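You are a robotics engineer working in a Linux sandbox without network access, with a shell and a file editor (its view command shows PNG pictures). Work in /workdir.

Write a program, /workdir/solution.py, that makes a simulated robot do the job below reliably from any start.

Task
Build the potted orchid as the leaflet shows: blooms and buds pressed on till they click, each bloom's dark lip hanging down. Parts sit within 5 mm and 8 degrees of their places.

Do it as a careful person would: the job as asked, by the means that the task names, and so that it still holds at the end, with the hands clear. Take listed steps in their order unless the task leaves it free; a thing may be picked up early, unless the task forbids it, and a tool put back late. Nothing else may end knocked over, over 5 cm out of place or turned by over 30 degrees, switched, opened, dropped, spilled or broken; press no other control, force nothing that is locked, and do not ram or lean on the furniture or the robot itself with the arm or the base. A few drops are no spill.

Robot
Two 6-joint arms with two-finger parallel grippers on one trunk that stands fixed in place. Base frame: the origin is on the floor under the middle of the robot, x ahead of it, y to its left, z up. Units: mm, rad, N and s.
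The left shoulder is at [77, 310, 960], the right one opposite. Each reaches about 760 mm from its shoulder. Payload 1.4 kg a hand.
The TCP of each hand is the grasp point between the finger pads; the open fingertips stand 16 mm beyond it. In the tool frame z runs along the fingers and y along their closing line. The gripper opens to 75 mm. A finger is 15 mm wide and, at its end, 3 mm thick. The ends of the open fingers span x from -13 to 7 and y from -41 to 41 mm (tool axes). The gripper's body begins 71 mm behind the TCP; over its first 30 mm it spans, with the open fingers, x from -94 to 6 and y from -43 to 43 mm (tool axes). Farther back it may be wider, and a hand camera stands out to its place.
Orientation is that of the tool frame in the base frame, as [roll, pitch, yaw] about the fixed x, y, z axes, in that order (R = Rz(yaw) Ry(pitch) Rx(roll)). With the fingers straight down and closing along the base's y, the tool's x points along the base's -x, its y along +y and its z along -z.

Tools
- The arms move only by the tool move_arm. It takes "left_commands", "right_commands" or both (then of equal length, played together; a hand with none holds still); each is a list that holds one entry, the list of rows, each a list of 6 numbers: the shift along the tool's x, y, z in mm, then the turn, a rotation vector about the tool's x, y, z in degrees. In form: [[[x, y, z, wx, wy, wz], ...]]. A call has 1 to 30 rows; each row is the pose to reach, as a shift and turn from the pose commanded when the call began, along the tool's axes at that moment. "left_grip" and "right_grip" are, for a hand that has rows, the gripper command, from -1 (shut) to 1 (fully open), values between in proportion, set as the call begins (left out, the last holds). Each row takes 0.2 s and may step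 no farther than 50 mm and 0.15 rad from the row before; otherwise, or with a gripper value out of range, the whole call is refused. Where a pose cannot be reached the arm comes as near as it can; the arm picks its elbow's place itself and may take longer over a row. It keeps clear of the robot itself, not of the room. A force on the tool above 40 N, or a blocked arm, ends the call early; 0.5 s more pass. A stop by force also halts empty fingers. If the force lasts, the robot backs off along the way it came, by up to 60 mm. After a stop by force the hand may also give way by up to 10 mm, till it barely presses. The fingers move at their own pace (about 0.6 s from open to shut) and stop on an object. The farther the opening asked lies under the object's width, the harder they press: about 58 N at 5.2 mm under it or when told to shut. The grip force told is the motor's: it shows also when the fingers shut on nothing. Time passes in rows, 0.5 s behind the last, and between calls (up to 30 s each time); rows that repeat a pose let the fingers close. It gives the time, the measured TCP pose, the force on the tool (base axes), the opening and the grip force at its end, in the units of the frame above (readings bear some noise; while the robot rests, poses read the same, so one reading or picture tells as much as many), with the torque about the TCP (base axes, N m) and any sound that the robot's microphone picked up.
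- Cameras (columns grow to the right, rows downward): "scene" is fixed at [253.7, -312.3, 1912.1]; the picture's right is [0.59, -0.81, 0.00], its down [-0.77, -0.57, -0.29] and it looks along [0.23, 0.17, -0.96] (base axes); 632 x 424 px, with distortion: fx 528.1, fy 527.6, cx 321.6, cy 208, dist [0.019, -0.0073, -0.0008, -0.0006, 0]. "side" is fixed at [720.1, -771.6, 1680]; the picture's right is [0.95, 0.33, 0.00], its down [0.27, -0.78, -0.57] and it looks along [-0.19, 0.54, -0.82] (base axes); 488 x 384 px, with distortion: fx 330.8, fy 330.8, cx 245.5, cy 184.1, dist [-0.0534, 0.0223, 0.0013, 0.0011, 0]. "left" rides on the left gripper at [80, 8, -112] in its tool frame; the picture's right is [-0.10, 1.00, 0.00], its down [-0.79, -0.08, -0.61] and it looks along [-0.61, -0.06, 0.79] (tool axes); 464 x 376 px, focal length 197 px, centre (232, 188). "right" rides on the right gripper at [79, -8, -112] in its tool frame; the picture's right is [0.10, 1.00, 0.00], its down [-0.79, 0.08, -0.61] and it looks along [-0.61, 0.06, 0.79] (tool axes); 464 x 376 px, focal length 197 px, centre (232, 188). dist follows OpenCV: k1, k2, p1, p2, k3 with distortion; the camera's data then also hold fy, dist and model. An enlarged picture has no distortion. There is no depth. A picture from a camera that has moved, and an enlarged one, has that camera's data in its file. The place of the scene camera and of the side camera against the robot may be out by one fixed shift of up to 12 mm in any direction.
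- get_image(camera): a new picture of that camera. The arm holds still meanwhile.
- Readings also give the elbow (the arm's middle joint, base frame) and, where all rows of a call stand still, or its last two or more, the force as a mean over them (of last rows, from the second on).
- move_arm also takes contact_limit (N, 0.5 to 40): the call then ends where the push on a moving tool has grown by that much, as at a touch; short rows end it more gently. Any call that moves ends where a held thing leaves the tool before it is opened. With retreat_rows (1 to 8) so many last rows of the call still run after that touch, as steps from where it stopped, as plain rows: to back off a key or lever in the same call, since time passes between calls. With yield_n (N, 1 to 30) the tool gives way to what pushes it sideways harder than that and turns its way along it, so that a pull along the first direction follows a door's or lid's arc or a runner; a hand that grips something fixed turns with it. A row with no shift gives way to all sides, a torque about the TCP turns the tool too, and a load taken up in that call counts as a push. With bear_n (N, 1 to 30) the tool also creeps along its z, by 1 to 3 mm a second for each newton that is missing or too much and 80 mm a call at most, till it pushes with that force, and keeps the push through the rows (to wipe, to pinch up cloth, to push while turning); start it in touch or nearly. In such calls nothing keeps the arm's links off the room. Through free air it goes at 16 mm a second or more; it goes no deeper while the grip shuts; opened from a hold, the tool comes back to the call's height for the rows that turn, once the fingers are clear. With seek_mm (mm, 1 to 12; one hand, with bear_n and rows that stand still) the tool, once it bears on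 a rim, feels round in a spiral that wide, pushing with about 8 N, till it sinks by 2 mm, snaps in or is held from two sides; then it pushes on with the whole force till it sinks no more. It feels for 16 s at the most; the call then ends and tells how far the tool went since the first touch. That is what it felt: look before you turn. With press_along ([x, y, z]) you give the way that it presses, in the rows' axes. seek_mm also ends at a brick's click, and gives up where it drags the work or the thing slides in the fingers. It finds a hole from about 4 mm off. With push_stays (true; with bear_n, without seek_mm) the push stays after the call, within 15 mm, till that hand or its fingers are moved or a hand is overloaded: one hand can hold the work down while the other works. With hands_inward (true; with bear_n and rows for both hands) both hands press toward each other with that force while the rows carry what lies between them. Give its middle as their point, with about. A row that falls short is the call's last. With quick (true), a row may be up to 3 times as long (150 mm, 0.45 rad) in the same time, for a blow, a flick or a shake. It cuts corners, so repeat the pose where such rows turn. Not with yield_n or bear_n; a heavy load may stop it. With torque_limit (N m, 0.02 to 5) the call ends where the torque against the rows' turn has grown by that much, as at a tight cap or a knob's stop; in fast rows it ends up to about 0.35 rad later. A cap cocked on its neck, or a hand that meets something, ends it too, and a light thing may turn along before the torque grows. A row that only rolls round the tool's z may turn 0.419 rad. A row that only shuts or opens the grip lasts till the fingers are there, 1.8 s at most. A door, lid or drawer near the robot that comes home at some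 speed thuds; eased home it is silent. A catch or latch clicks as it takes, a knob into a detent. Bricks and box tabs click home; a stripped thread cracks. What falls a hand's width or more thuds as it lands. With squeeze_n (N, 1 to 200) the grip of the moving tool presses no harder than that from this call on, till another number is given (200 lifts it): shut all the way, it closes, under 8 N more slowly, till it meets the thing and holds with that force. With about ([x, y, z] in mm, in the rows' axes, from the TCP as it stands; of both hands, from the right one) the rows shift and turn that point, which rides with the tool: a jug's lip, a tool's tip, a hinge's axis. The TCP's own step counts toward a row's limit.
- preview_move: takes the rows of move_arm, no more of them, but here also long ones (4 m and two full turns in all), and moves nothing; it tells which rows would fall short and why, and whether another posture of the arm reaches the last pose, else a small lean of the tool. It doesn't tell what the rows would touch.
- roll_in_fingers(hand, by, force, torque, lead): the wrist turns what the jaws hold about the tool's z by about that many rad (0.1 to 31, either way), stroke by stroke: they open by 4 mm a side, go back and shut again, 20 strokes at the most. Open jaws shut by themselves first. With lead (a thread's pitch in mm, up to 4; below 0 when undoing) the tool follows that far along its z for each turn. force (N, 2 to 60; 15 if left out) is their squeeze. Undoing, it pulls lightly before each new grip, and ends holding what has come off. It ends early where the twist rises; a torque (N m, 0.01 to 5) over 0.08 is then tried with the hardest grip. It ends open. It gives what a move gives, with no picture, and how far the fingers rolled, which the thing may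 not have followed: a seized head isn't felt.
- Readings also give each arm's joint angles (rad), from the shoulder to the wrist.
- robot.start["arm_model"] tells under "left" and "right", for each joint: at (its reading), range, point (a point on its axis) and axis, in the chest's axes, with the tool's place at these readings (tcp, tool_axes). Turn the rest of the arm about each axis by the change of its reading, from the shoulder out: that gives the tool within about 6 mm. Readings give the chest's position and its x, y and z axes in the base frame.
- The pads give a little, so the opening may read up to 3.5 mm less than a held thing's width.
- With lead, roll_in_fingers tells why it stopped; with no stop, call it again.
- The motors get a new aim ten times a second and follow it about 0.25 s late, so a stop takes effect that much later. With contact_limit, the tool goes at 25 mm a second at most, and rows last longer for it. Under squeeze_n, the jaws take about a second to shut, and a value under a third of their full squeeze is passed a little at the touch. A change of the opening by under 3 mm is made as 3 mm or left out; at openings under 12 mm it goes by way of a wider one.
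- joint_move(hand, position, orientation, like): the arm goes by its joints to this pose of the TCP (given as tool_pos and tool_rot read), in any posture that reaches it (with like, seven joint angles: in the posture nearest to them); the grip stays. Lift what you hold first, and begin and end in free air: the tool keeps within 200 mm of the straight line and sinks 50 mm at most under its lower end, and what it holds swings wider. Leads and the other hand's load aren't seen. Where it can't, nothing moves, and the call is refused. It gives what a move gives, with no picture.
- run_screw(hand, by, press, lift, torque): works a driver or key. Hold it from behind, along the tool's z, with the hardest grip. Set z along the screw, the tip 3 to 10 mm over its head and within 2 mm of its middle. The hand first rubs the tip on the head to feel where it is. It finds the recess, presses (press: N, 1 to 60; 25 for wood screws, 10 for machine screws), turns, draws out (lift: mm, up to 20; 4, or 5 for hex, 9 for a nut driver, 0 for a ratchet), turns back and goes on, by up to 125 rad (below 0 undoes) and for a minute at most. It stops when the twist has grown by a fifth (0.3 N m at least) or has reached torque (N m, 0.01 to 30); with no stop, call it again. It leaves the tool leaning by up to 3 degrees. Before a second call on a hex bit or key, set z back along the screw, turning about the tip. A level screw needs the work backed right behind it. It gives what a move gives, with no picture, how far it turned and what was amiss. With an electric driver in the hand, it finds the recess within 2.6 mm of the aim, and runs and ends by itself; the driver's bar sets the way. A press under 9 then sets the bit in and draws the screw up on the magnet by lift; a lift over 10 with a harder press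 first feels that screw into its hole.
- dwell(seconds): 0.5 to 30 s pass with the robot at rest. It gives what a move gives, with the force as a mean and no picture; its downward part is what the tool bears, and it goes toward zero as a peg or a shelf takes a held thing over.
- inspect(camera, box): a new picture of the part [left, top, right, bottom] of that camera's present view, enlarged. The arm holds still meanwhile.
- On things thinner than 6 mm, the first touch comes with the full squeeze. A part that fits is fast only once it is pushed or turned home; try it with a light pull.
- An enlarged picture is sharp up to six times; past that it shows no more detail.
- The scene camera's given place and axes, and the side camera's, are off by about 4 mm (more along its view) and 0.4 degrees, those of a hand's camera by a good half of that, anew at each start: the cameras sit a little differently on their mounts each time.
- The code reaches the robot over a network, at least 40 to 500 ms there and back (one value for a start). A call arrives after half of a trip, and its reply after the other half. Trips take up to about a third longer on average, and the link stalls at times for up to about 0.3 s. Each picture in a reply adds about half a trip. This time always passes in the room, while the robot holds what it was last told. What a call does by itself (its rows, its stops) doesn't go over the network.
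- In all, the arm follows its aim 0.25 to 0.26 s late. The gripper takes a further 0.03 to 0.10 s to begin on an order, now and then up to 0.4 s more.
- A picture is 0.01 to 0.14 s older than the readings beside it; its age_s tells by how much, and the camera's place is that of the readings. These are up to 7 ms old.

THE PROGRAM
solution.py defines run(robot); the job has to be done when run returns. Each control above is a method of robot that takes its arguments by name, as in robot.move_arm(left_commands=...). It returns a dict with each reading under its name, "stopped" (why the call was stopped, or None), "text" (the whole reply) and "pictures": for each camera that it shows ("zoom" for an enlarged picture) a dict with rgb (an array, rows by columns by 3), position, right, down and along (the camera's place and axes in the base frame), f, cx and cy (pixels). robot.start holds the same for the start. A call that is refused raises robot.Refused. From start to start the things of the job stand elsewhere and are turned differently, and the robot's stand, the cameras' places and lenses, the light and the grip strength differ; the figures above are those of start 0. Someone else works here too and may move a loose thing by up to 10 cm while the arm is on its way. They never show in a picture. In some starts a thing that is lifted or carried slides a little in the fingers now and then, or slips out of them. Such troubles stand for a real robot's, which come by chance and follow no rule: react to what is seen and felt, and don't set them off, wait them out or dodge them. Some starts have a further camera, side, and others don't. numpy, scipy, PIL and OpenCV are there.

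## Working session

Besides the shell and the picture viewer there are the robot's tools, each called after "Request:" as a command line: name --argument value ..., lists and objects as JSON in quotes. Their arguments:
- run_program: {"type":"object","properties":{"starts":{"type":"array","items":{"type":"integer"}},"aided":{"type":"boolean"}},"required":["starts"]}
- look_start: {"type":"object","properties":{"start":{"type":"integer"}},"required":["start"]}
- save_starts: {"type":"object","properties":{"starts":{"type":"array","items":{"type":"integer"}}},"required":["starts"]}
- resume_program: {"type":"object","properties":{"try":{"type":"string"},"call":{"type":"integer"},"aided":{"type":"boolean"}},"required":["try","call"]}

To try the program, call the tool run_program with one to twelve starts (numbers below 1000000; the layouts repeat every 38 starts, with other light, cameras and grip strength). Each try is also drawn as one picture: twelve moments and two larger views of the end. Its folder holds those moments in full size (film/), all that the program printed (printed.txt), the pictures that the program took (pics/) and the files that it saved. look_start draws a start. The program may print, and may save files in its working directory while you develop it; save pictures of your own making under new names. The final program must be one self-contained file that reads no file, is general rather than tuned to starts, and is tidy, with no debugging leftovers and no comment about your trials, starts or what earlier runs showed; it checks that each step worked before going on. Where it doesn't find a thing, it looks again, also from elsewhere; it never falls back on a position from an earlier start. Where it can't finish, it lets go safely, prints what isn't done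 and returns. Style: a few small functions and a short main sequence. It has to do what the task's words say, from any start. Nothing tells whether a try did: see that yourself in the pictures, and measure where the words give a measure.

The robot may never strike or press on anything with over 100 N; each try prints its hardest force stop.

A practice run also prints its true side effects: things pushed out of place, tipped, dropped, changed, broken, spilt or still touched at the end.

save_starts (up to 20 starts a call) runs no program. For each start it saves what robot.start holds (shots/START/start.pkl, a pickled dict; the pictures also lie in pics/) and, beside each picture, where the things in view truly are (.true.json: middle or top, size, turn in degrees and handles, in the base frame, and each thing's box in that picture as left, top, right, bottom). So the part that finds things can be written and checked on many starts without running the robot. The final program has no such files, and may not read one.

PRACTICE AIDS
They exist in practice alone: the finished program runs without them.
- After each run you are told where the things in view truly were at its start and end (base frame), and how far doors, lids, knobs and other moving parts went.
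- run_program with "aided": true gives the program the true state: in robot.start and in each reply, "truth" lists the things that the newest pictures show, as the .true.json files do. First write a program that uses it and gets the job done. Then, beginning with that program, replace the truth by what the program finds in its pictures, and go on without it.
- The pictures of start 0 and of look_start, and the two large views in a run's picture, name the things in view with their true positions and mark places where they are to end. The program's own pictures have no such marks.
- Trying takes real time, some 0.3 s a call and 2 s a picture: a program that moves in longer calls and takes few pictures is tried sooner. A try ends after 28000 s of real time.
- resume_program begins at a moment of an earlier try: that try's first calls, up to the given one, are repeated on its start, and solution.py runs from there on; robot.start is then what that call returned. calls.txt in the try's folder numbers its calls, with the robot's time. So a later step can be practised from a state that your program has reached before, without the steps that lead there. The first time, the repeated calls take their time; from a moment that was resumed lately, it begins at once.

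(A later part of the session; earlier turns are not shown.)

```bash
cd /workdir; cat dev/src/d_find.py; cat dev/off.py
```

```text
# ---------------------------------------------------------------- finding the things on the table

def leaning(*degrees):
    return [np.array([-np.sin(a), 0, np.cos(a)]) for a in np.radians(degrees)]


RESTS = {  # the ways in which a thing can lie: which of its own directions is up
    "long leaf": leaning(3, 10, 18, 28) + [(0, 0.98, 0.18), (0, -0.98, 0.18), (0.21, 0, -0.98)],
    "short leaf": leaning(3, 12, 27, 42) + [(0.08, 0.99, 0.13), (0.08, -0.99, 0.13), (0.55, 0, -0.83)],
    "bloom": [Z, (0, 0.1, -1)] + [(0.57 * np.cos(a), 0.57 * np.sin(a), 0.82) for a in np.radians(range(30, 360, 60))],
    "bud": [(0.985, 0, 0.17), Z], "tall spike": [Z, -Z], "short spike": [Z, -Z]}
ANY_WAY = [(np.sqrt(1 - z * z) * np.cos(2.4 * i), np.sqrt(1 - z * z) * np.sin(2.4 * i), z) for i, z in enumerate(np.linspace(-0.98, 0.98, 50))]
LAID = {"long leaf": leaning(18)[0], "short leaf": leaning(27)[0], **{kind: RESTS[kind][0] for kind in ("bloom", "bud", *STEMS)}}
COUNTS = {"pot": 1, "rack": 1, "board": 2, "pad": 2, "bloom": 11, "bud": 2, "long leaf": 2, "short leaf": 2, "tall spike": 1, "short spike": 1}
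SEARCH = {  # for each colour: the least area of a patch (mm2), pixels per mm and step (degrees) of the search
    "soil": (2500, 0.5, 6), "wood": (3000, 0.25, 4), "petal": (250, 0.9, 15), "stem": (150, 0.4, 4), "leaf": (80, 0.5, 10), "bud": (80, 1.2, 20)}
FIXTURES, FLOWERS = ("rack", "board", "pad"), ("bloom", "bud")


class Thing:
    """Something with a pose. It moves with its parent, which is the part that it sits in or the arm that holds it."""

    def __init__(self, kind, local, parent=None):
        self.kind, self.model, self.local, self.parent, self.clicked = kind, MODELS[kind], local, parent, False

    @property
    def T(self):
        return self.parent.T @ self.local if self.parent else self.local

    @T.setter
    def T(self, T):
        self.local = inv(self.parent.T) @ T if self.parent else T

    def attach(self, parent):
        T, self.parent = self.T, parent
        self.T = T

    @property
    def loose(self):
        return self.kind in RESTS and self.parent is None

    @property
    def middle(self):
        return apply(self.T, self.model.middle)

    @property
    def skin(self):
        return apply(self.T, self.model.skin(self.model.spacing))


def level(up, yaw=0.0):
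    """The turn that brings a thing's own direction up to the vertical."""
    up = unit(up)
    return turn(Z, yaw) @ (turn(np.cross(up, Z), angle(up, Z)) if up[2] > -0.9999 else turn(Y, 180))


def ground(things, points, margin=0.0):
    """The height of the table, or of what lies flat on it, under points."""
    height = np.full(points.shape[:-1], TABLE)
    for thing in things:
        if thing.kind in FIXTURES:
            size, local = thing.model.vertices.max(0), apply(inv(thing.T), points)
            over = (np.abs(local[..., 0]) < size[0] + margin) & (np.abs(local[..., 1]) < size[1] + margin)
            height[over] = np.maximum(height[over], TABLE + size[2])
    return height


def settle(kind, T, things):
    """The pose lowered or raised until the thing rests on what is under it."""
    points = apply(T, MODELS[kind].vertices)
    if kind == "pot" or kind in FIXTURES:
        return shift(z=TABLE - T[2, 3]) @ T
    if "leaf" in kind and T[2, 2] > 0.975 and T[0, 0] > 0.9 and ground(things, T[None, :3, 3])[0] > TABLE + 14:
        return shift(z=TABLE + 3 - T[2, 3]) @ T
    if "leaf" in kind:
        points = points[points[:, 2] < points[:, 2].min() + 4]
        return shift(z=ground(things, points).min() - points[:, 2].min()) @ T
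    if "spike" in kind:
        return shift(z=ground(things, points).max() - points[:, 2].min()) @ T
    return shift(z=ground(things, T[None, :3, 3])[0] - points[:, 2].min()) @ T


def upright(T, give=0.0):
    """The pot's pose set straight, with the soil over the same spot, and on the table but for some give."""
    x, y, z = apply(T, SOIL * Z)
    return frame(Z, T[:3, 0], (x, y, np.clip(z - SOIL, TABLE - give, TABLE + give)))


def along_sight(view, kind, T, things):
    """The resting pose that looks the same from this camera."""
    for _ in range(3):
        middle = apply(T, MODELS[kind].middle)
        T = shift(*view.at_height(view.project(middle), apply(settle(kind, T, things), MODELS[kind].middle)[2]) - middle) @ T
    return T


def guesses(view, kinds, point, reach, ups=None):
    """Poses near a point, resting or with other directions up, best first by how much of a colour their silhouettes explain."""
    colour = MODELS[kinds[0]].colours[0]
    density, step = SEARCH[colour][1:]
    radius = max(MODELS[k].radius for k in kinds) + 6
    wide, stencil = view.crop(point, radius + reach, density), view.crop(point, radius, density)
    evidence = np.where(wide.hidden, 0, 2 * wide.colour(colour) - 0.9).astype(np.float32)
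    if colour == "wood":
        evidence[(evidence < 0) & ((np.ptp(wide.rgb, axis=2) > 0.2) | (wide.rgb.mean(2) > 1.4))] = 0
    mark = {"soil": "slot", "petal": "lip"}.get(colour)
    marked = mark and np.where(wide.hidden, 0, 2 * wide.colour(mark) - 0.9).astype(np.float32)
    found = []
    for kind in kinds:
        model = MODELS[kind]
        for up in ups or RESTS.get(kind, [Z]):
            best = (-np.inf,)
            for yaw in range(0, 360 if kind in RESTS else 180, step):
                T = shift(*point) @ level(up, yaw) @ shift(*-model.middle)
                mask = stencil.paint(model, T, colour).astype(np.float32)
                score = cv2.matchTemplate(evidence, mask - 0.35 * (grow(mask, 2) - mask), cv2.TM_CCORR)
                if mark and up[2] > 0:
                    score += 4 * cv2.matchTemplate(marked, stencil.paint(model, T, mark).astype(np.float32), cv2.TM_CCORR)
                if score.max() > best[0]:
                    pixel = np.unravel_index(score.argmax(), score.shape)[::-1] + stencil.project(point)
                    best = (score.max(), kind, shift(*wide.at_height(pixel, point[2]) - point) @ T)
            found.append(best)
    return sorted(found, key=lambda guess: -guess[0])


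def blobs(view, colour, table):
    """Where on the table a colour is seen: area, middle and radius of each patch (mm), largest first."""
    mask = ((view.colour(colour) > 0.4) & ~view.hidden).astype(np.uint8)
    _, _, stats, centres = cv2.connectedComponentsWithStats(cv2.morphologyEx(mask, cv2.MORPH_CLOSE, np.ones((3, 3))))
    found = []
    for (x, y, w, h, area), centre in zip(stats[1:], centres[1:]):
        if area > 15 and view.ray(centre)[2] < -0.2:
            point = view.at_height((x + w / 2, y + h / 2), TABLE + (SOIL if colour == "soil" else 15))
            if inside(table, point) > (25 if colour == "wood" else -20):
                found.append((area / view.scale(point) ** 2, point, max(w, h) / 2 / view.scale(point)))
    return sorted(found, key=lambda blob: -blob[0])


def recognise(view, kinds, point, reach, things):
    """The thing of these kinds that lies near a point, and how well it matches (0 to 1)."""
    ranked, options = guesses(view, kinds, point, reach), []
    for score, kind, T in ranked[:3]:
        if score > max(0.7 * ranked[0][0], 0):
            model, T = MODELS[kind], along_sight(view, kind, T, things)
            part = view.crop(apply(T, model.middle), model.radius + 15, 1 if kind in FIXTURES else 3)
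            tilt = 5 if kind in RESTS and kind not in STEMS else 0.1
            prior = leeway(T, (8, 8, tilt / 2), (tilt, tilt, 10), model.middle)
            found, = fit([Estimate(model, T, prior, [part])], (8, 6, 4, 3, 3))
            odd = 0.85 if found.T[2, 2] < -0.5 else 1
            options.append((odd * (found.share + 0.2) * (1 + score / ranked[0][0]) / 2.4, Thing(kind, found.T)))
    return max(options, key=lambda option: option[0], default=(0, None))


def find_colour(view, colour, things, table):
    """Add the things of one colour that a view shows and that are still missing; they are then left out of the view."""
    tried = []
    while len(tried) < 8:
        kinds = [k for k, n in COUNTS.items() if MODELS[k].colours[0] == colour and sum(t.kind == k for t in things) < n]
        fresh = [(point, radius) for area, point, radius in blobs(view, colour, table)
                 if area > SEARCH[colour][0] and all(np.linalg.norm(point - p) > 3 for p in tried)]
        if not fresh or not kinds:
            return
        point, radius = fresh[0]
        size = max(MODELS[k].radius for k in kinds)
        match, thing = recognise(view, kinds, point, np.clip(max(radius - 0.4 * size, size - radius), 10, 250), things)
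        if match > (0.47 if colour == "wood" else 0.55):
            things.append(thing)
            view.hide(thing.model, thing.T, 1.5 * view.scale(point))
        else:
            tried.append(point)


def find_things(view, things, table):
    """Add what is missing from a list of things."""
    bare = view.copy()
    for thing in things:
        for part in [bare] if thing.kind in FIXTURES else [bare, view]:
            part.hide(thing.model, thing.T, (15 if thing.kind == "leaflet" or thing.parent else 3) * view.scale(thing.middle))
    bare.depth[grow(np.uint8(view.colour("leaf") + view.colour("petal") > 0.4), 2) > 0] = 0
    for colour in SEARCH:
        find_colour(bare if colour == "wood" else view, colour, things, table)


def inside(table, points):
    """How far points lie inside the table's edges."""
    return np.minimum(points[..., :2] - table[0], table[1] - points[..., :2]).min(-1)


def find_table(view):
    """The table's corners (least and greatest x and y): a light top of known size that stands square to the robot."""
    xs, ys = np.arange(150.0, 800, 2), np.arange(-760.0, 760, 2)
    pixels = view.project(box(xs, ys, [TABLE])).reshape(len(xs), len(ys), 2)
    grey = np.ma.masked_invalid(np.log(sample(cv2.GaussianBlur(view.rgb.mean(2), (0, 0), 1.5), pixels, np.nan) + 0.05))
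    rise = np.ma.median((grey[4:] - grey[:-4])[:150, 150:-150], axis=1).filled(0)
    row = np.flatnonzero(rise >= min(0.3, 0.8 * rise.max()))[-1] + 1
    across = np.abs(np.ma.median((grey[:, 4:] - grey[:, :-4])[row + 10:], axis=0).filled(0))
    across = cv2.blur(across[None], (7, 1))[0]
    column = (across[:-TABLE_SIZE[1] // 2] + across[TABLE_SIZE[1] // 2:]).argmax() + 2
    return np.array([xs[row], ys[column]]) + [(0, 0), TABLE_SIZE]


def find_leaflet(view):
    """The leaflet's pose, by its fine print on a light ground."""
    part = view.crop(np.array([800, 0, 850.0]), 520, 0.9)
    grey = part.rgb.mean(2)
    paper = cv2.morphologyEx(grey, cv2.MORPH_CLOSE, np.ones((7, 7)))
    plain = np.ptp(part.rgb, axis=2) < 0.25 * paper
    ink = ((paper - grey > 0.1 * paper) & (paper > 0.7) & plain & ~part.hidden).astype(np.float32)
    printed = cv2.morphologyEx(ink, cv2.MORPH_CLOSE, np.ones((45, 45)))
    evidence = cv2.GaussianBlur(np.where(part.hidden, 0, 2 * printed - 0.6).astype(np.float32), (0, 0), 4)
    face = np.array([(0.504 * h, y, 0.864 * h) for h in np.linspace(14, 283, 11) for y in np.linspace(-196, 196, 15)])
    best = np.array([780, 0, 0.0])
    for spans in ((240, 260, 48), (30, 36, 8), (8, 8, 2)):
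        trials = best + box(*[np.linspace(-s, s, 15) for s in spans])
        turned = face[:, 0] + 1j * face[:, 1]
        flat = turned * np.exp(1j * np.radians(trials[:, 2:])) + trials[:, :1] + 1j * trials[:, 1:2]
        points = np.stack([flat.real, flat.imag, TABLE + face[:, 2] + 0 * flat.real], -1)
        best = trials[sample(evidence, part.project(points.reshape(-1, 3)).reshape(len(trials), -1, 2)).sum(1).argmax()]
    return Thing("leaflet", shift(best[0], best[1], TABLE) @ turn(Z, best[2]))
exec(open('/workdir/dev/common.py').read())
class FakeRobot:
    def __init__(s,n): s.start=pickle.load(open(f'/workdir/shots/{n}/start.pkl','rb'))
def offline(n):
    if n>=20:
        cell=restore(sorted(glob.glob(f'/workdir/runs/*_start{n}/c_place_pot.pkl'))[0])
        for a in cell.arms: a.read=a.goal=PARKS[0].copy(); a.tried=[]; a.setbacks=[]
        cell.place=None
        return cell
    cell=Cell(FakeRobot(n)); L,cell.table=pickle.load(open(f'/workdir/dev/layout{n}.pkl','rb')); cell.things=[Thing(k,T) for k,T in L]
    for t in cell.things:
        if t.kind in STEMS:
            m=t.middle; R=frame(Z,t.T[:3,0]); t.T=settle(t.kind,shift(*m)@R@shift(*-t.model.middle),cell.things)
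    for a in cell.arms: a.read=a.goal=PARKS[0].copy()
    return cell

def cached_place(cell,n):
    p=f'/tmp/place{n}{sys.argv[0][-6:-3]}.pkl'
    if not os.path.exists(p): pickle.dump(choose_pot_place(cell),open(p,'wb'))
    return pickle.load(open(p,'rb'))
```

```bash
cd /workdir; cat dev/src/c_vision.py; sed -n 1,60p dev/src/b_models.py
```

```text
# ---------------------------------------------------------------- fitting models to pictures

PIXEL_CENTRE = 0.5
EDGE_WEIGHT = 0.25
FAR = 1e4


class View:
    """An undistorted picture, its camera, maps of how well each pixel matches a colour, and the depth of what is in the way."""

    def __init__(self, picture, white, camera=None):
        self.rgb = picture["rgb"].astype(np.float32) / np.float32(white)
        self.f, self.centre = picture["f"], np.array([picture["cx"], picture["cy"]]) - PIXEL_CENTRE
        self.camera = camera_of(picture) if camera is None else camera
        self.doubt = np.array([0.7, 0.7, 0.7, 0.003, 0.003, 0.003])
        self.shape = self.rgb.shape[:2]
        self.depth = np.full(self.shape, FAR, np.float32)
        self.maps, self.blur, self.focus = {}, 1.0, None

    @property
    def hidden(self):
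        return self.depth < FAR

    def project(self, points):
        c = apply(inv(self.camera), points)
        return c[..., :2] / np.maximum(c[..., 2:], 5.0) * self.f + self.centre

    def ray(self, pixels):
        p = (np.asarray(pixels, float) - self.centre) / self.f
        return unit(np.concatenate([p, np.ones_like(p[..., :1])], -1)) @ self.camera[:3, :3].T

    def at_height(self, pixels, z):
        ray, eye = self.ray(pixels), self.camera[:3, 3]
        return eye + ray * ((z - eye[2]) / ray[..., 2:])

    def distance(self, points):
        return np.maximum((points - self.camera[:3, 3]) @ self.camera[:3, 2], 20.0)

    def scale(self, point):
        """Pixels per mm at a point."""
        return self.f / self.distance(point)

    def colour(self, name):
        if name not in self.maps:
            r, g, b = cv2.split(cv2.GaussianBlur(self.rgb, (0, 0), self.blur))
            self.maps[name] = np.clip(COLOURS[name](r, g, b), 0, 1).astype(np.float32)
        return self.maps[name]

    def copy(self):
        twin = copy.copy(self)
        twin.depth = self.depth.copy()
        return twin

    def crop(self, point, radius, density=np.inf):
        """The surroundings of a point, at no more than that many pixels per mm."""
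        k = min(1.0, density / self.scale(point))
        half = int(radius * self.scale(point)) + 1
        corner = np.round(self.project(point)).astype(int) - half
        move, size = np.float32(np.c_[np.eye(2), -corner]), (2 * half, 2 * half)
        part, n = copy.copy(self), max(int(2 * half * k), 4)
        part.rgb = cv2.resize(cv2.warpAffine(self.rgb, move, size), (n, n), interpolation=cv2.INTER_AREA)
        part.depth = cv2.resize(cv2.warpAffine(self.depth, move, size, flags=cv2.INTER_NEAREST), (n, n), interpolation=cv2.INTER_NEAREST)
        part.f, part.centre = self.f * n / size[0], (self.centre - corner + 0.5) * n / size[0] - 0.5
        part.shape, part.maps, part.blur = (n, n), {}, max(self.blur * k, 0.3)
        return part

    def paint(self, model, T, colour=None):
        """The silhouette of a model, or of its pieces of one colour."""
        image = np.zeros(self.shape, np.uint8)
        pixels = np.round(np.clip(self.project(apply(T, model.vertices)), -4000, 4000) * 16).astype(np.int32)
        for piece, name in model.pieces:
            if colour in (None, name):
                cv2.fillConvexPoly(image, cv2.convexHull(pixels[piece]), 1, shift=4)
        return image

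    def hide(self, model, T, border=3):
        """Leave out all that a model's silhouette covers."""
        self.depth[grow(self.paint(model, T), border) > 0] = 0

    def cover(self, points, spacing):
        """Leave out what lies behind a surface, given as points that far apart."""
        pixels, distance = np.round(self.project(points)).astype(int), self.distance(points)
        inside = (pixels >= 0).all(1) & (pixels < self.shape[::-1]).all(1) & (distance > 30)
        if inside.any():
            layer = np.full(self.shape, FAR, np.float32)
            np.minimum.at(layer, (pixels[inside, 1], pixels[inside, 0]), distance[inside])
            size = 2 * int(0.8 * spacing * self.f / np.median(distance[inside])) + 3
            self.depth = np.minimum(self.depth, cv2.erode(layer, np.ones((size, size))))

    def cover_balls(self, balls):
        layer = np.full(self.shape, FAR, np.float32)
        for ball in balls[np.argsort(-self.distance(balls[:, :3]))]:
            distance, pixel = self.distance(ball[:3]), np.clip(self.project(ball[:3]), -9000, 9000)
            if distance > 20 + ball[3]:
                cv2.circle(layer, pixel.astype(int).tolist(), int(ball[3] * self.f / distance) + 1, distance - ball[3], -1)
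        self.depth = np.minimum(self.depth, layer)


def camera_of(picture):
    return pose(Rotation.from_matrix(np.c_[picture["right"], picture["down"], picture["along"]]).as_matrix(), picture["position"])


def grow(mask, pixels):
    return cv2.dilate(mask, np.ones((2 * int(pixels) + 1,) * 2, np.uint8))


def grey_of(rgb):
    """The colour that this camera gives to grey things."""
    x = rgb[::4, ::4].reshape(-1, 3).astype(float)
    x = x[x.sum(1) > np.percentile(x.sum(1), 45)]
    grey = np.median(x, 0)
    for limit in (0.2, 0.1, 0.06):
        tint = np.ptp(x / grey, axis=1) / (x / grey).mean(1)
        grey = np.median(x[tint <= max(limit, np.percentile(tint, 10))], 0)
    return grey


def mosaic(tiles):
    """One picture from enlargements that share a camera."""
    f = max(t["f"] for t in tiles)
    spans = np.array([(np.array([(0, 0), t["rgb"].shape[1::-1]]) - [t["cx"], t["cy"]]) * f / t["f"] for t in tiles])
    low, high = spans[:, 0].min(0), spans[:, 1].max(0)
    rgb = np.zeros((*(high - low).astype(int)[::-1], 3), np.uint8)
    for t, span in zip(tiles, spans):
        k = f / t["f"]
        move = np.c_[np.eye(2) * k, span[0] - low + PIXEL_CENTRE * (k - 1)]
        cv2.warpAffine(t["rgb"], move, rgb.shape[1::-1], rgb, cv2.INTER_LINEAR, cv2.BORDER_TRANSPARENT)
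    seams = rgb.max(2) == 0
    rgb[seams] = cv2.dilate(rgb, np.ones((5, 5)))[seams]
    return dict(tiles[0], rgb=rgb, f=f, cx=-low[0], cy=-low[1])


def sample(image, pixels, outside=0):
    p = pixels.astype(np.float32).reshape(len(pixels), -1, 2)
    return cv2.remap(image, p[..., 0], p[..., 1], cv2.INTER_LINEAR, borderValue=outside).reshape(pixels.shape[:-1] + image.shape[2:])


def outline(view, model, T, spacing=5.0):
    """Points on the visible borders of a model's colours, in its own frame, with their outward normals and colours."""
    pixels = np.clip(view.project(apply(T, model.vertices)), -4000, 4000)
    found, covers = [(np.zeros((0, 3)), np.zeros((0, 2)), np.zeros(0, str))], model.covers[int((inv(T) @ view.camera)[2, 3] < 0)]
    for colour in model.colours:
        hulls = [piece[cv2.convexHull(pixels[piece].astype(np.float32), returnPoints=False)[:, 0]]
                 for piece, name in model.pieces if name == colour]
        a, b = np.concatenate(hulls), np.concatenate([np.roll(h, -1) for h in hulls])
        step = pixels[b] - pixels[a]
        run = np.r_[0, np.cumsum(np.linalg.norm(step, axis=1))]
        at = np.arange(spacing / 2, run[-1], max(spacing, run[-1] / 6000))
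        if len(at):
            k = np.searchsorted(run, at) - 1
            local = model.vertices[a[k]] + (model.vertices[b[k]] - model.vertices[a[k]]) * ((at - run[k]) / (run[k + 1] - run[k]))[:, None]
            point, normal = view.project(apply(T, local)), unit(step[k, ::-1] * [1, -1])
            ahead = np.minimum(sample(view.depth, point + 3 * normal), sample(view.depth, point - 3 * normal))
            keep = (sample(view.paint(model, T, colour), point + 2.2 * normal, 1) == 0) & (ahead > view.distance(apply(T, local)) - 2)
            for other in covers.get(colour, ()):
                keep &= sample(view.paint(model, T, other), point - 2 * normal) == 0
            cells = np.round(np.c_[point / spacing * 1.4, normal * 0.8]) @ [1e6, 1e2, 10, 1]
            keep = np.flatnonzero(keep)[np.unique(cells[keep], return_index=True)[1]]
            found.append((local[keep], normal[keep], np.full(len(keep), colour)))
    return [np.concatenate(v) for v in zip(*found)]


def find_edges(view, points, normals, colours, reach):
    """How far along each normal the colour really ends (pixels), and how clearly."""
    steps = np.arange(-reach - 4, reach + 5, dtype=float)
    lines = view.project(points)[:, None] + normals[:, None] * steps[:, None]
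    value = np.zeros(lines.shape[:2], np.float32)
    for name in set(colours):
        value[colours == name] = sample(view.colour(name), lines[colours == name])
    drop = (value[:, :-8] + value[:, 1:-7] + value[:, 2:-6] - value[:, 6:-2] - value[:, 7:-1] - value[:, 8:]) / 3
    drop += 0.5 * (value[:, 3:-5] - value[:, 5:-3])
    blind = sample(view.depth, lines) < view.distance(points)[:, None] - 2
    drop[blind[:, :-8] | blind[:, 8:]] = 0
    best = np.argmax(drop * (1 - 0.4 * (steps[4:-4] / reach) ** 2), 1)
    rows = np.arange(len(points))
    near = best[:, None] + np.arange(9)
    rgb = sample(view.rgb, lines[rows[:, None], near])
    slope = np.maximum(np.einsum("nkc,nc->nk", np.diff(rgb, axis=1), rgb[:, 7] - rgb[:, 1]), 0) ** 2
    middle = slope @ (np.arange(8) - 3.5) / (slope.sum(1) + 1e-12)
    return steps[4:-4][best] + middle, drop[rows, best]


class Estimate:
    """The pose of a model as some views show it.

    prior is the information matrix of the first guess, in the model's frame. The guess moves along with the estimate base, if any.
    share tells how much of the outline the views bear out, worst how much the poorest of them does.
    """

    def __init__(self, model, T, prior, views, base=None):
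        self.model, self.T, self.prior, self.views, self.base = model, T, prior, views, base
        self.first = inv(base.T) @ T if base else T
        self.share, self.worst, self.covariance = 0.0, 0.0, inv(prior)

    @property
    def guess(self):
        return self.base.T @ self.first if self.base else self.first


class Edges:
    """The edges of one estimate in one view, as terms of a least-squares fit."""

    def __init__(self, estimate, view, reach):
        self.estimate, self.view, self.reach = estimate, view, reach
        self.local, self.normal, colour = outline(view, estimate.model, estimate.T)
        if len(self.local):
            points = apply(estimate.T, self.local)
            offset, clear = find_edges(view, points, self.normal, colour, reach)
            self.target, self.clear = np.sum(view.project(points) * self.normal, 1) + offset, clear > 0.3

    def terms(self):
        """Information and pull for the model's and the camera's twist, with the outline free to swell a little."""
        view, T = self.view, self.estimate.T
        M = inv(view.camera) @ T
        c = apply(M, self.local)
        miss = self.target - np.sum(view.project(apply(T, self.local)) * self.normal, 1)
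        slope = np.c_[self.normal, -np.sum(self.normal * c[:, :2], 1) / c[:, 2]] * (view.f / c[:, 2:])
        own = slope @ M[:3, :3]
        jac = np.c_[own, np.cross(self.local, own), -slope, -np.cross(c, slope), miss, np.ones(len(c))]
        weight = self.clear / (1 + (miss / max(self.reach / 3, 1.0)) ** 2) ** 2 * EDGE_WEIGHT
        self.hits = self.clear & (np.abs(miss) < np.maximum(1.5, 0.5 * view.f / c[:, 2]))
        A = jac.T @ (jac * weight[:, None])
        A = A[:13, :13] - np.outer(A[13, :13], A[13, :13]) / (A[13, 13] + 4)
        return A[:12, :12], A[:12, 12]


def fit(estimates, reaches, moved=None):
    """Move the estimates onto their edges. All have the same views, each masked its own way; a base comes first. The cameras may shift a little."""
    cameras = [view.camera for view in estimates[0].views]
    for estimate in estimates:
        estimate.views = [copy.copy(view) for view in estimate.views]
        for view, camera in zip(estimate.views, moved or cameras):
            view.camera = camera
    prior = block_diag(*[e.prior for e in estimates], *[np.diag(view.doubt ** -2.0) for view in estimates[0].views])
    links = np.eye(len(prior))
    for i, estimate in enumerate(estimates):
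        if estimate.base:
            links[6 * i:6 * i + 6, :6] = -adjoint(inv(estimate.first))
    for reach in reaches:
        edges = {(i, j + len(estimates)): Edges(e, view, reach) for i, e in enumerate(estimates) for j, view in enumerate(e.views)}
        edges = {key: edge for key, edge in edges.items() if len(edge.local) >= 6}
        for _ in range(3):
            back = [inv(e.T) @ e.guess for e in estimates] + [inv(v.camera) @ C for v, C in zip(estimates[0].views, cameras)]
            information, pull = links.T @ prior @ links, links.T @ prior @ np.concatenate([twist(T) for T in back])
            for (i, j), edge in edges.items():
                rows = np.r_[6 * i:6 * i + 6, 6 * j:6 * j + 6]
                A, b = edge.terms()
                information[np.ix_(rows, rows)] += A
                pull[rows] += b
            steps = [untwist(v) for v in np.linalg.solve(information, pull).reshape(-1, 6)]
            for estimate, step in zip(estimates, steps):
                estimate.T = estimate.T @ step
                for view, move in zip(estimate.views, steps[len(estimates):]):
                    view.camera = view.camera @ move
    for i, estimate in enumerate(estimates):
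        hits = [edge.hits for key, edge in edges.items() if key[0] == i]
        estimate.share, estimate.worst = np.concatenate(hits + [np.zeros(6)]).mean(), min([h.mean() for h in hits if len(h) > 30], default=1)
        estimate.covariance = inv(information)[6 * i:6 * i + 6, 6 * i:6 * i + 6]
    return estimates


def leeway(T, mm, degrees, about=(0, 0, 0)):
    """Information matrix, in the frame T, of a point of it known to mm and a turn known to degrees (base axes)."""
    to_base = np.kron(np.eye(2), T[:3, :3])
    to_base[:3, 3:] = T[:3, :3] @ np.cross(np.eye(3), about).T
    sigma = np.r_[np.broadcast_to(mm, 3), np.radians(np.broadcast_to(degrees, 3))]
    return to_base.T @ np.diag(sigma ** -2.0) @ to_base


def slide(view, model, T, reach_mm, twists=(0,)):
    """The pose whose silhouette matches best among those shifted across the line of sight and turned about it."""
    middle = apply(T, model.middle)
    sight, scale = unit(middle - view.camera[:3, 3]), view.scale(middle)
    k = min(1.0, 1.2 / scale)
    pad = int(reach_mm * scale * k) + 2

    def small(image):
        return cv2.resize(image.astype(np.float32), None, fx=k, fy=k, interpolation=cv2.INTER_AREA)

    seen = {c: cv2.copyMakeBorder(small(np.where(view.depth < view.distance(middle), 0, view.colour(c) - 0.3)), pad, pad, pad, pad, cv2.BORDER_CONSTANT, value=0)
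            for c in model.colours}
    far = np.hypot(*np.mgrid[-pad:pad + 1, -pad:pad + 1]) / pad
    best = (-np.inf, T)
    for degrees in twists:
        U = shift(*middle) @ turn(sight, degrees) @ shift(*-middle) @ T
        total = 0
        for c in model.colours:
            mask = small(view.paint(model, U, c))
            ring = cv2.dilate(mask, np.ones((5, 5), np.uint8)) - mask
            total = total + cv2.matchTemplate(seen[c], mask - 0.5 * ring, cv2.TM_CCORR) / np.sqrt(mask.sum() + 20)
        total = total * (1 - 0.2 * far ** 2)
        row, col = np.unravel_index(np.argmax(total), total.shape)
        if total[row, col] > best[0]:
            ray = view.ray(view.project(middle) + (np.array([col, row]) - pad) / k)
            eye, swing = view.camera[:3, 3], np.cross(sight, ray)
            best = (total[row, col], shift(*eye) @ untwist(np.r_[0, 0, 0, swing]) @ shift(*-eye) @ U)
    return best[1]


def sighted_shift(view, parts, reach=20):
    """How far to the right and down (mm) some (model, pose) pairs about a view's focus are seen from where they should be."""
    radius = min(view.shape[1] / 2 / view.scale(view.focus), 90)
    seen, stencil = view.crop(view.focus, radius, 1.3), view.crop(view.focus, radius + reach, 1.3)
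    pieces = [(apply(T, model.vertices[piece]), colour) for model, T in parts for piece, colour in model.pieces]
    names, labels = [None, *COLOURS], np.zeros(stencil.shape, np.uint8)
    for points, colour in sorted(pieces, key=lambda piece: -view.distance(piece[0]).mean()):
        if view.distance(points).min() > 30:
            pixels = np.round(np.clip(stencil.project(points), -4000, 4000) * 16).astype(np.int32)
            cv2.fillConvexPoly(labels, cv2.convexHull(pixels), names.index(colour) if colour in names else 0, shift=4)
    blind, places = grow(seen.hidden.astype(np.uint8), 3) > 0, np.indices(np.subtract(stencil.shape, seen.shape) + 1)[::-1].T
    shifts, score = (stencil.project(view.focus) - seen.project(view.focus) - places) / stencil.scale(view.focus), 10.0
    for i in np.unique(labels[labels > 0]):
        edges = np.where(blind, 0, seen.colour(names[i]) - cv2.GaussianBlur(seen.colour(names[i]), (0, 0), 4))
        score += cv2.matchTemplate((labels == i).astype(np.float32), edges, cv2.TM_CCORR).T
    return shifts.reshape(-1, 2)[np.argmax(score * (1 - 0.3 * np.sum(shifts ** 2, 2) / reach ** 2))]


# ---------------------------------------------------------------- the things

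TABLE, TABLE_SIZE = 740.0, (680, 1180)

COLOURS = {
    "leaf": lambda r, g, b: (g - np.maximum(r, b)) / (g + 0.05) * 5 - 0.3,
    "stem": lambda r, g, b: np.minimum((g - b) * 6 - 0.3 * (g + 0.05), (g - r) * 5 + 0.7 * (g + 0.05)) / (g + 0.05),
    "soil": lambda r, g, b: np.minimum((g - b) * 4 - 0.4, (g - 0.92 * r) * 16),
    "slot": lambda r, g, b: 1 - (g - b) * 3.5,
    "petal": lambda r, g, b: (np.minimum(r, 1.5 * b) - g - np.maximum(g - b, 0) * 3) / (r + 0.1) * 4 - 0.25,
    "hub": lambda r, g, b: (np.minimum(r, 1.1 * b) - g) / (g + 0.05) * 9 - 0.3,
    "lip": lambda r, g, b: np.minimum(r - 2.6 * g, 3 * (r - 1.3 * b)) / (r + 0.08) * 2.5,
    "lobe": lambda r, g, b: np.minimum(g - 1.9 * b, 3 * (r - g)) / (g + 0.08) * 2.5,
    "column": lambda r, g, b: np.minimum(g - 0.68 * r, b - 0.45 * r) / (r + 0.08) * 5,
    "bud": lambda r, g, b: np.minimum((g - b) * 5 - 0.6 * (g + 0.05), (g - r) * 7 + 0.9 * (g + 0.05)) / (g + 0.05),
    "wood": lambda r, g, b: np.minimum(r - g, g - b) / (r + 0.1) * 16 - 0.4,
    "finger": lambda r, g, b: 2.2 - (r + g + b) * 1.2,
}


class Model:
    """A rigid thing as convex pieces, each of one colour; those of other colours than COLOURS aren't looked for."""

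    def __init__(self, pieces, covers=({}, {})):
        self.vertices = np.concatenate([np.asarray(v, float) for v, _ in pieces])
        ends = np.cumsum([len(v) for v, _ in pieces])
        self.pieces = [(np.arange(e - len(v), e), colour) for e, (v, colour) in zip(ends, pieces)]
        self.colours = list(dict.fromkeys(colour for _, colour in pieces if colour in COLOURS))
        self.covers = covers  # which colours hide which, seen from the side of +z and from that of -z
        self.middle = (self.vertices.min(0) + self.vertices.max(0)) / 2
        self.radius = np.linalg.norm(self.vertices - self.middle, axis=1).max()
        self.skins, self.spacing = {}, 12 if self.radius > 200 else 1.5 if self.radius < 30 else 2.5

    def skin(self, spacing):
        """Points on the surface, about that far apart."""
        if spacing not in self.skins:
            points = []
            for piece, _ in self.pieces:
                corners = self.vertices[piece][ConvexHull(self.vertices[piece], qhull_options="QJ").simplices]
                n = int(np.linalg.norm(corners - np.roll(corners, 1, 1), axis=2).max() / spacing * 1.5) + 1
                shares = np.array([(i, j, n - i - j) for i in range(n + 1) for j in range(n + 1 - i)]) / n
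                points.append((shares @ corners).reshape(-1, 3))
            points = np.concatenate(points)
            self.skins[spacing] = points[np.unique(np.round(points / spacing) @ [1, 1e3, 1e6], return_index=True)[1]]
        return self.skins[spacing]


def box(xs, ys, zs):
    return np.array([(x, y, z) for x in xs for y in ys for z in zs], float)


def ring(centre, axis, radius, n=10):
    T = frame(axis, np.array([0.31, 0.57, 0.76]), centre)
    a = np.arange(n) * 2 * np.pi / n
    return apply(T, np.c_[np.cos(a), np.sin(a), 0 * a] * radius)


def rod(a, b, radius, n=12):
```

```bash
cd /workdir; nproc; for r in runs/04[5-8]_*; do echo $r $(stat -c %y $r/c_prepare.pkl | cut -c12-19) $(stat -c %y $r/printed.txt | cut -c12-19) $(tail -1 $r/printed.txt); done
```

```text
2
runs/045_start24 08:49:37 09:44:12 done 19 troubles 2 calls 1273 t 2797.2 pics 423 cpu 498 real 3275
runs/045_start58 08:49:37 09:41:09 done 11 troubles 15 calls 1138 t 2774.2 pics 408 cpu 510 real 3092
runs/045_start59 08:49:36 09:59:10 done 19 troubles 4 calls 1592 t 3743.9 pics 502 cpu 687 real 4174
runs/045_start61 08:49:37 09:57:13 done 19 troubles 4 calls 1411 t 3684.0 pics 486 cpu 553 real 4056
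runs/046_start25 11:24:03 11:28:25 done 0 troubles 0 calls 72 t 215.1 pics 32 cpu 96 real 262
runs/046_start26 11:24:02 11:30:33 done 0 troubles 0 calls 72 t 204.4 pics 33 cpu 231 real 391
runs/046_start27 11:24:03 11:28:03 done 0 troubles 0 calls 83 t 217.9 pics 42 cpu 75 real 240
runs/046_start28 11:24:03 11:30:20 done 0 troubles 1 calls 117 t 378.9 pics 56 cpu 142 real 378
runs/047_start28 11:31:14 12:37:51 done 19 troubles 3 calls 1313 t 3518.1 pics 460 cpu 488 real 3998
runs/047_start63 11:31:14 12:43:31 done 18 troubles 15 calls 1699 t 3704.0 pics 639 cpu 665 real 4337
runs/047_start64 11:31:14 12:42:59 done 19 troubles 12 calls 1625 t 3625.4 pics 599 cpu 721 real 4305
runs/047_start65 11:31:14 12:30:12 done 19 troubles 3 calls 1301 t 3176.9 pics 447 cpu 403 real 3538
runs/048_start29 12:53:08 14:12:48 done 19 troubles 6 calls 1650 t 4220.7 pics 606 cpu 537 real 4781
runs/048_start30 12:53:08 13:12:56 done 0 troubles 15 calls 395 t 1072.3 pics 208 cpu 374 real 1189
runs/048_start31 12:53:07 14:35:22 done 18 troubles 15 calls 2094 t 5347.8 pics 762 cpu 886 real 6135
runs/048_start32 12:53:06 14:23:55 done 19 troubles 14 calls 1799 t 4735.9 pics 670 cpu 701 real 5449
```

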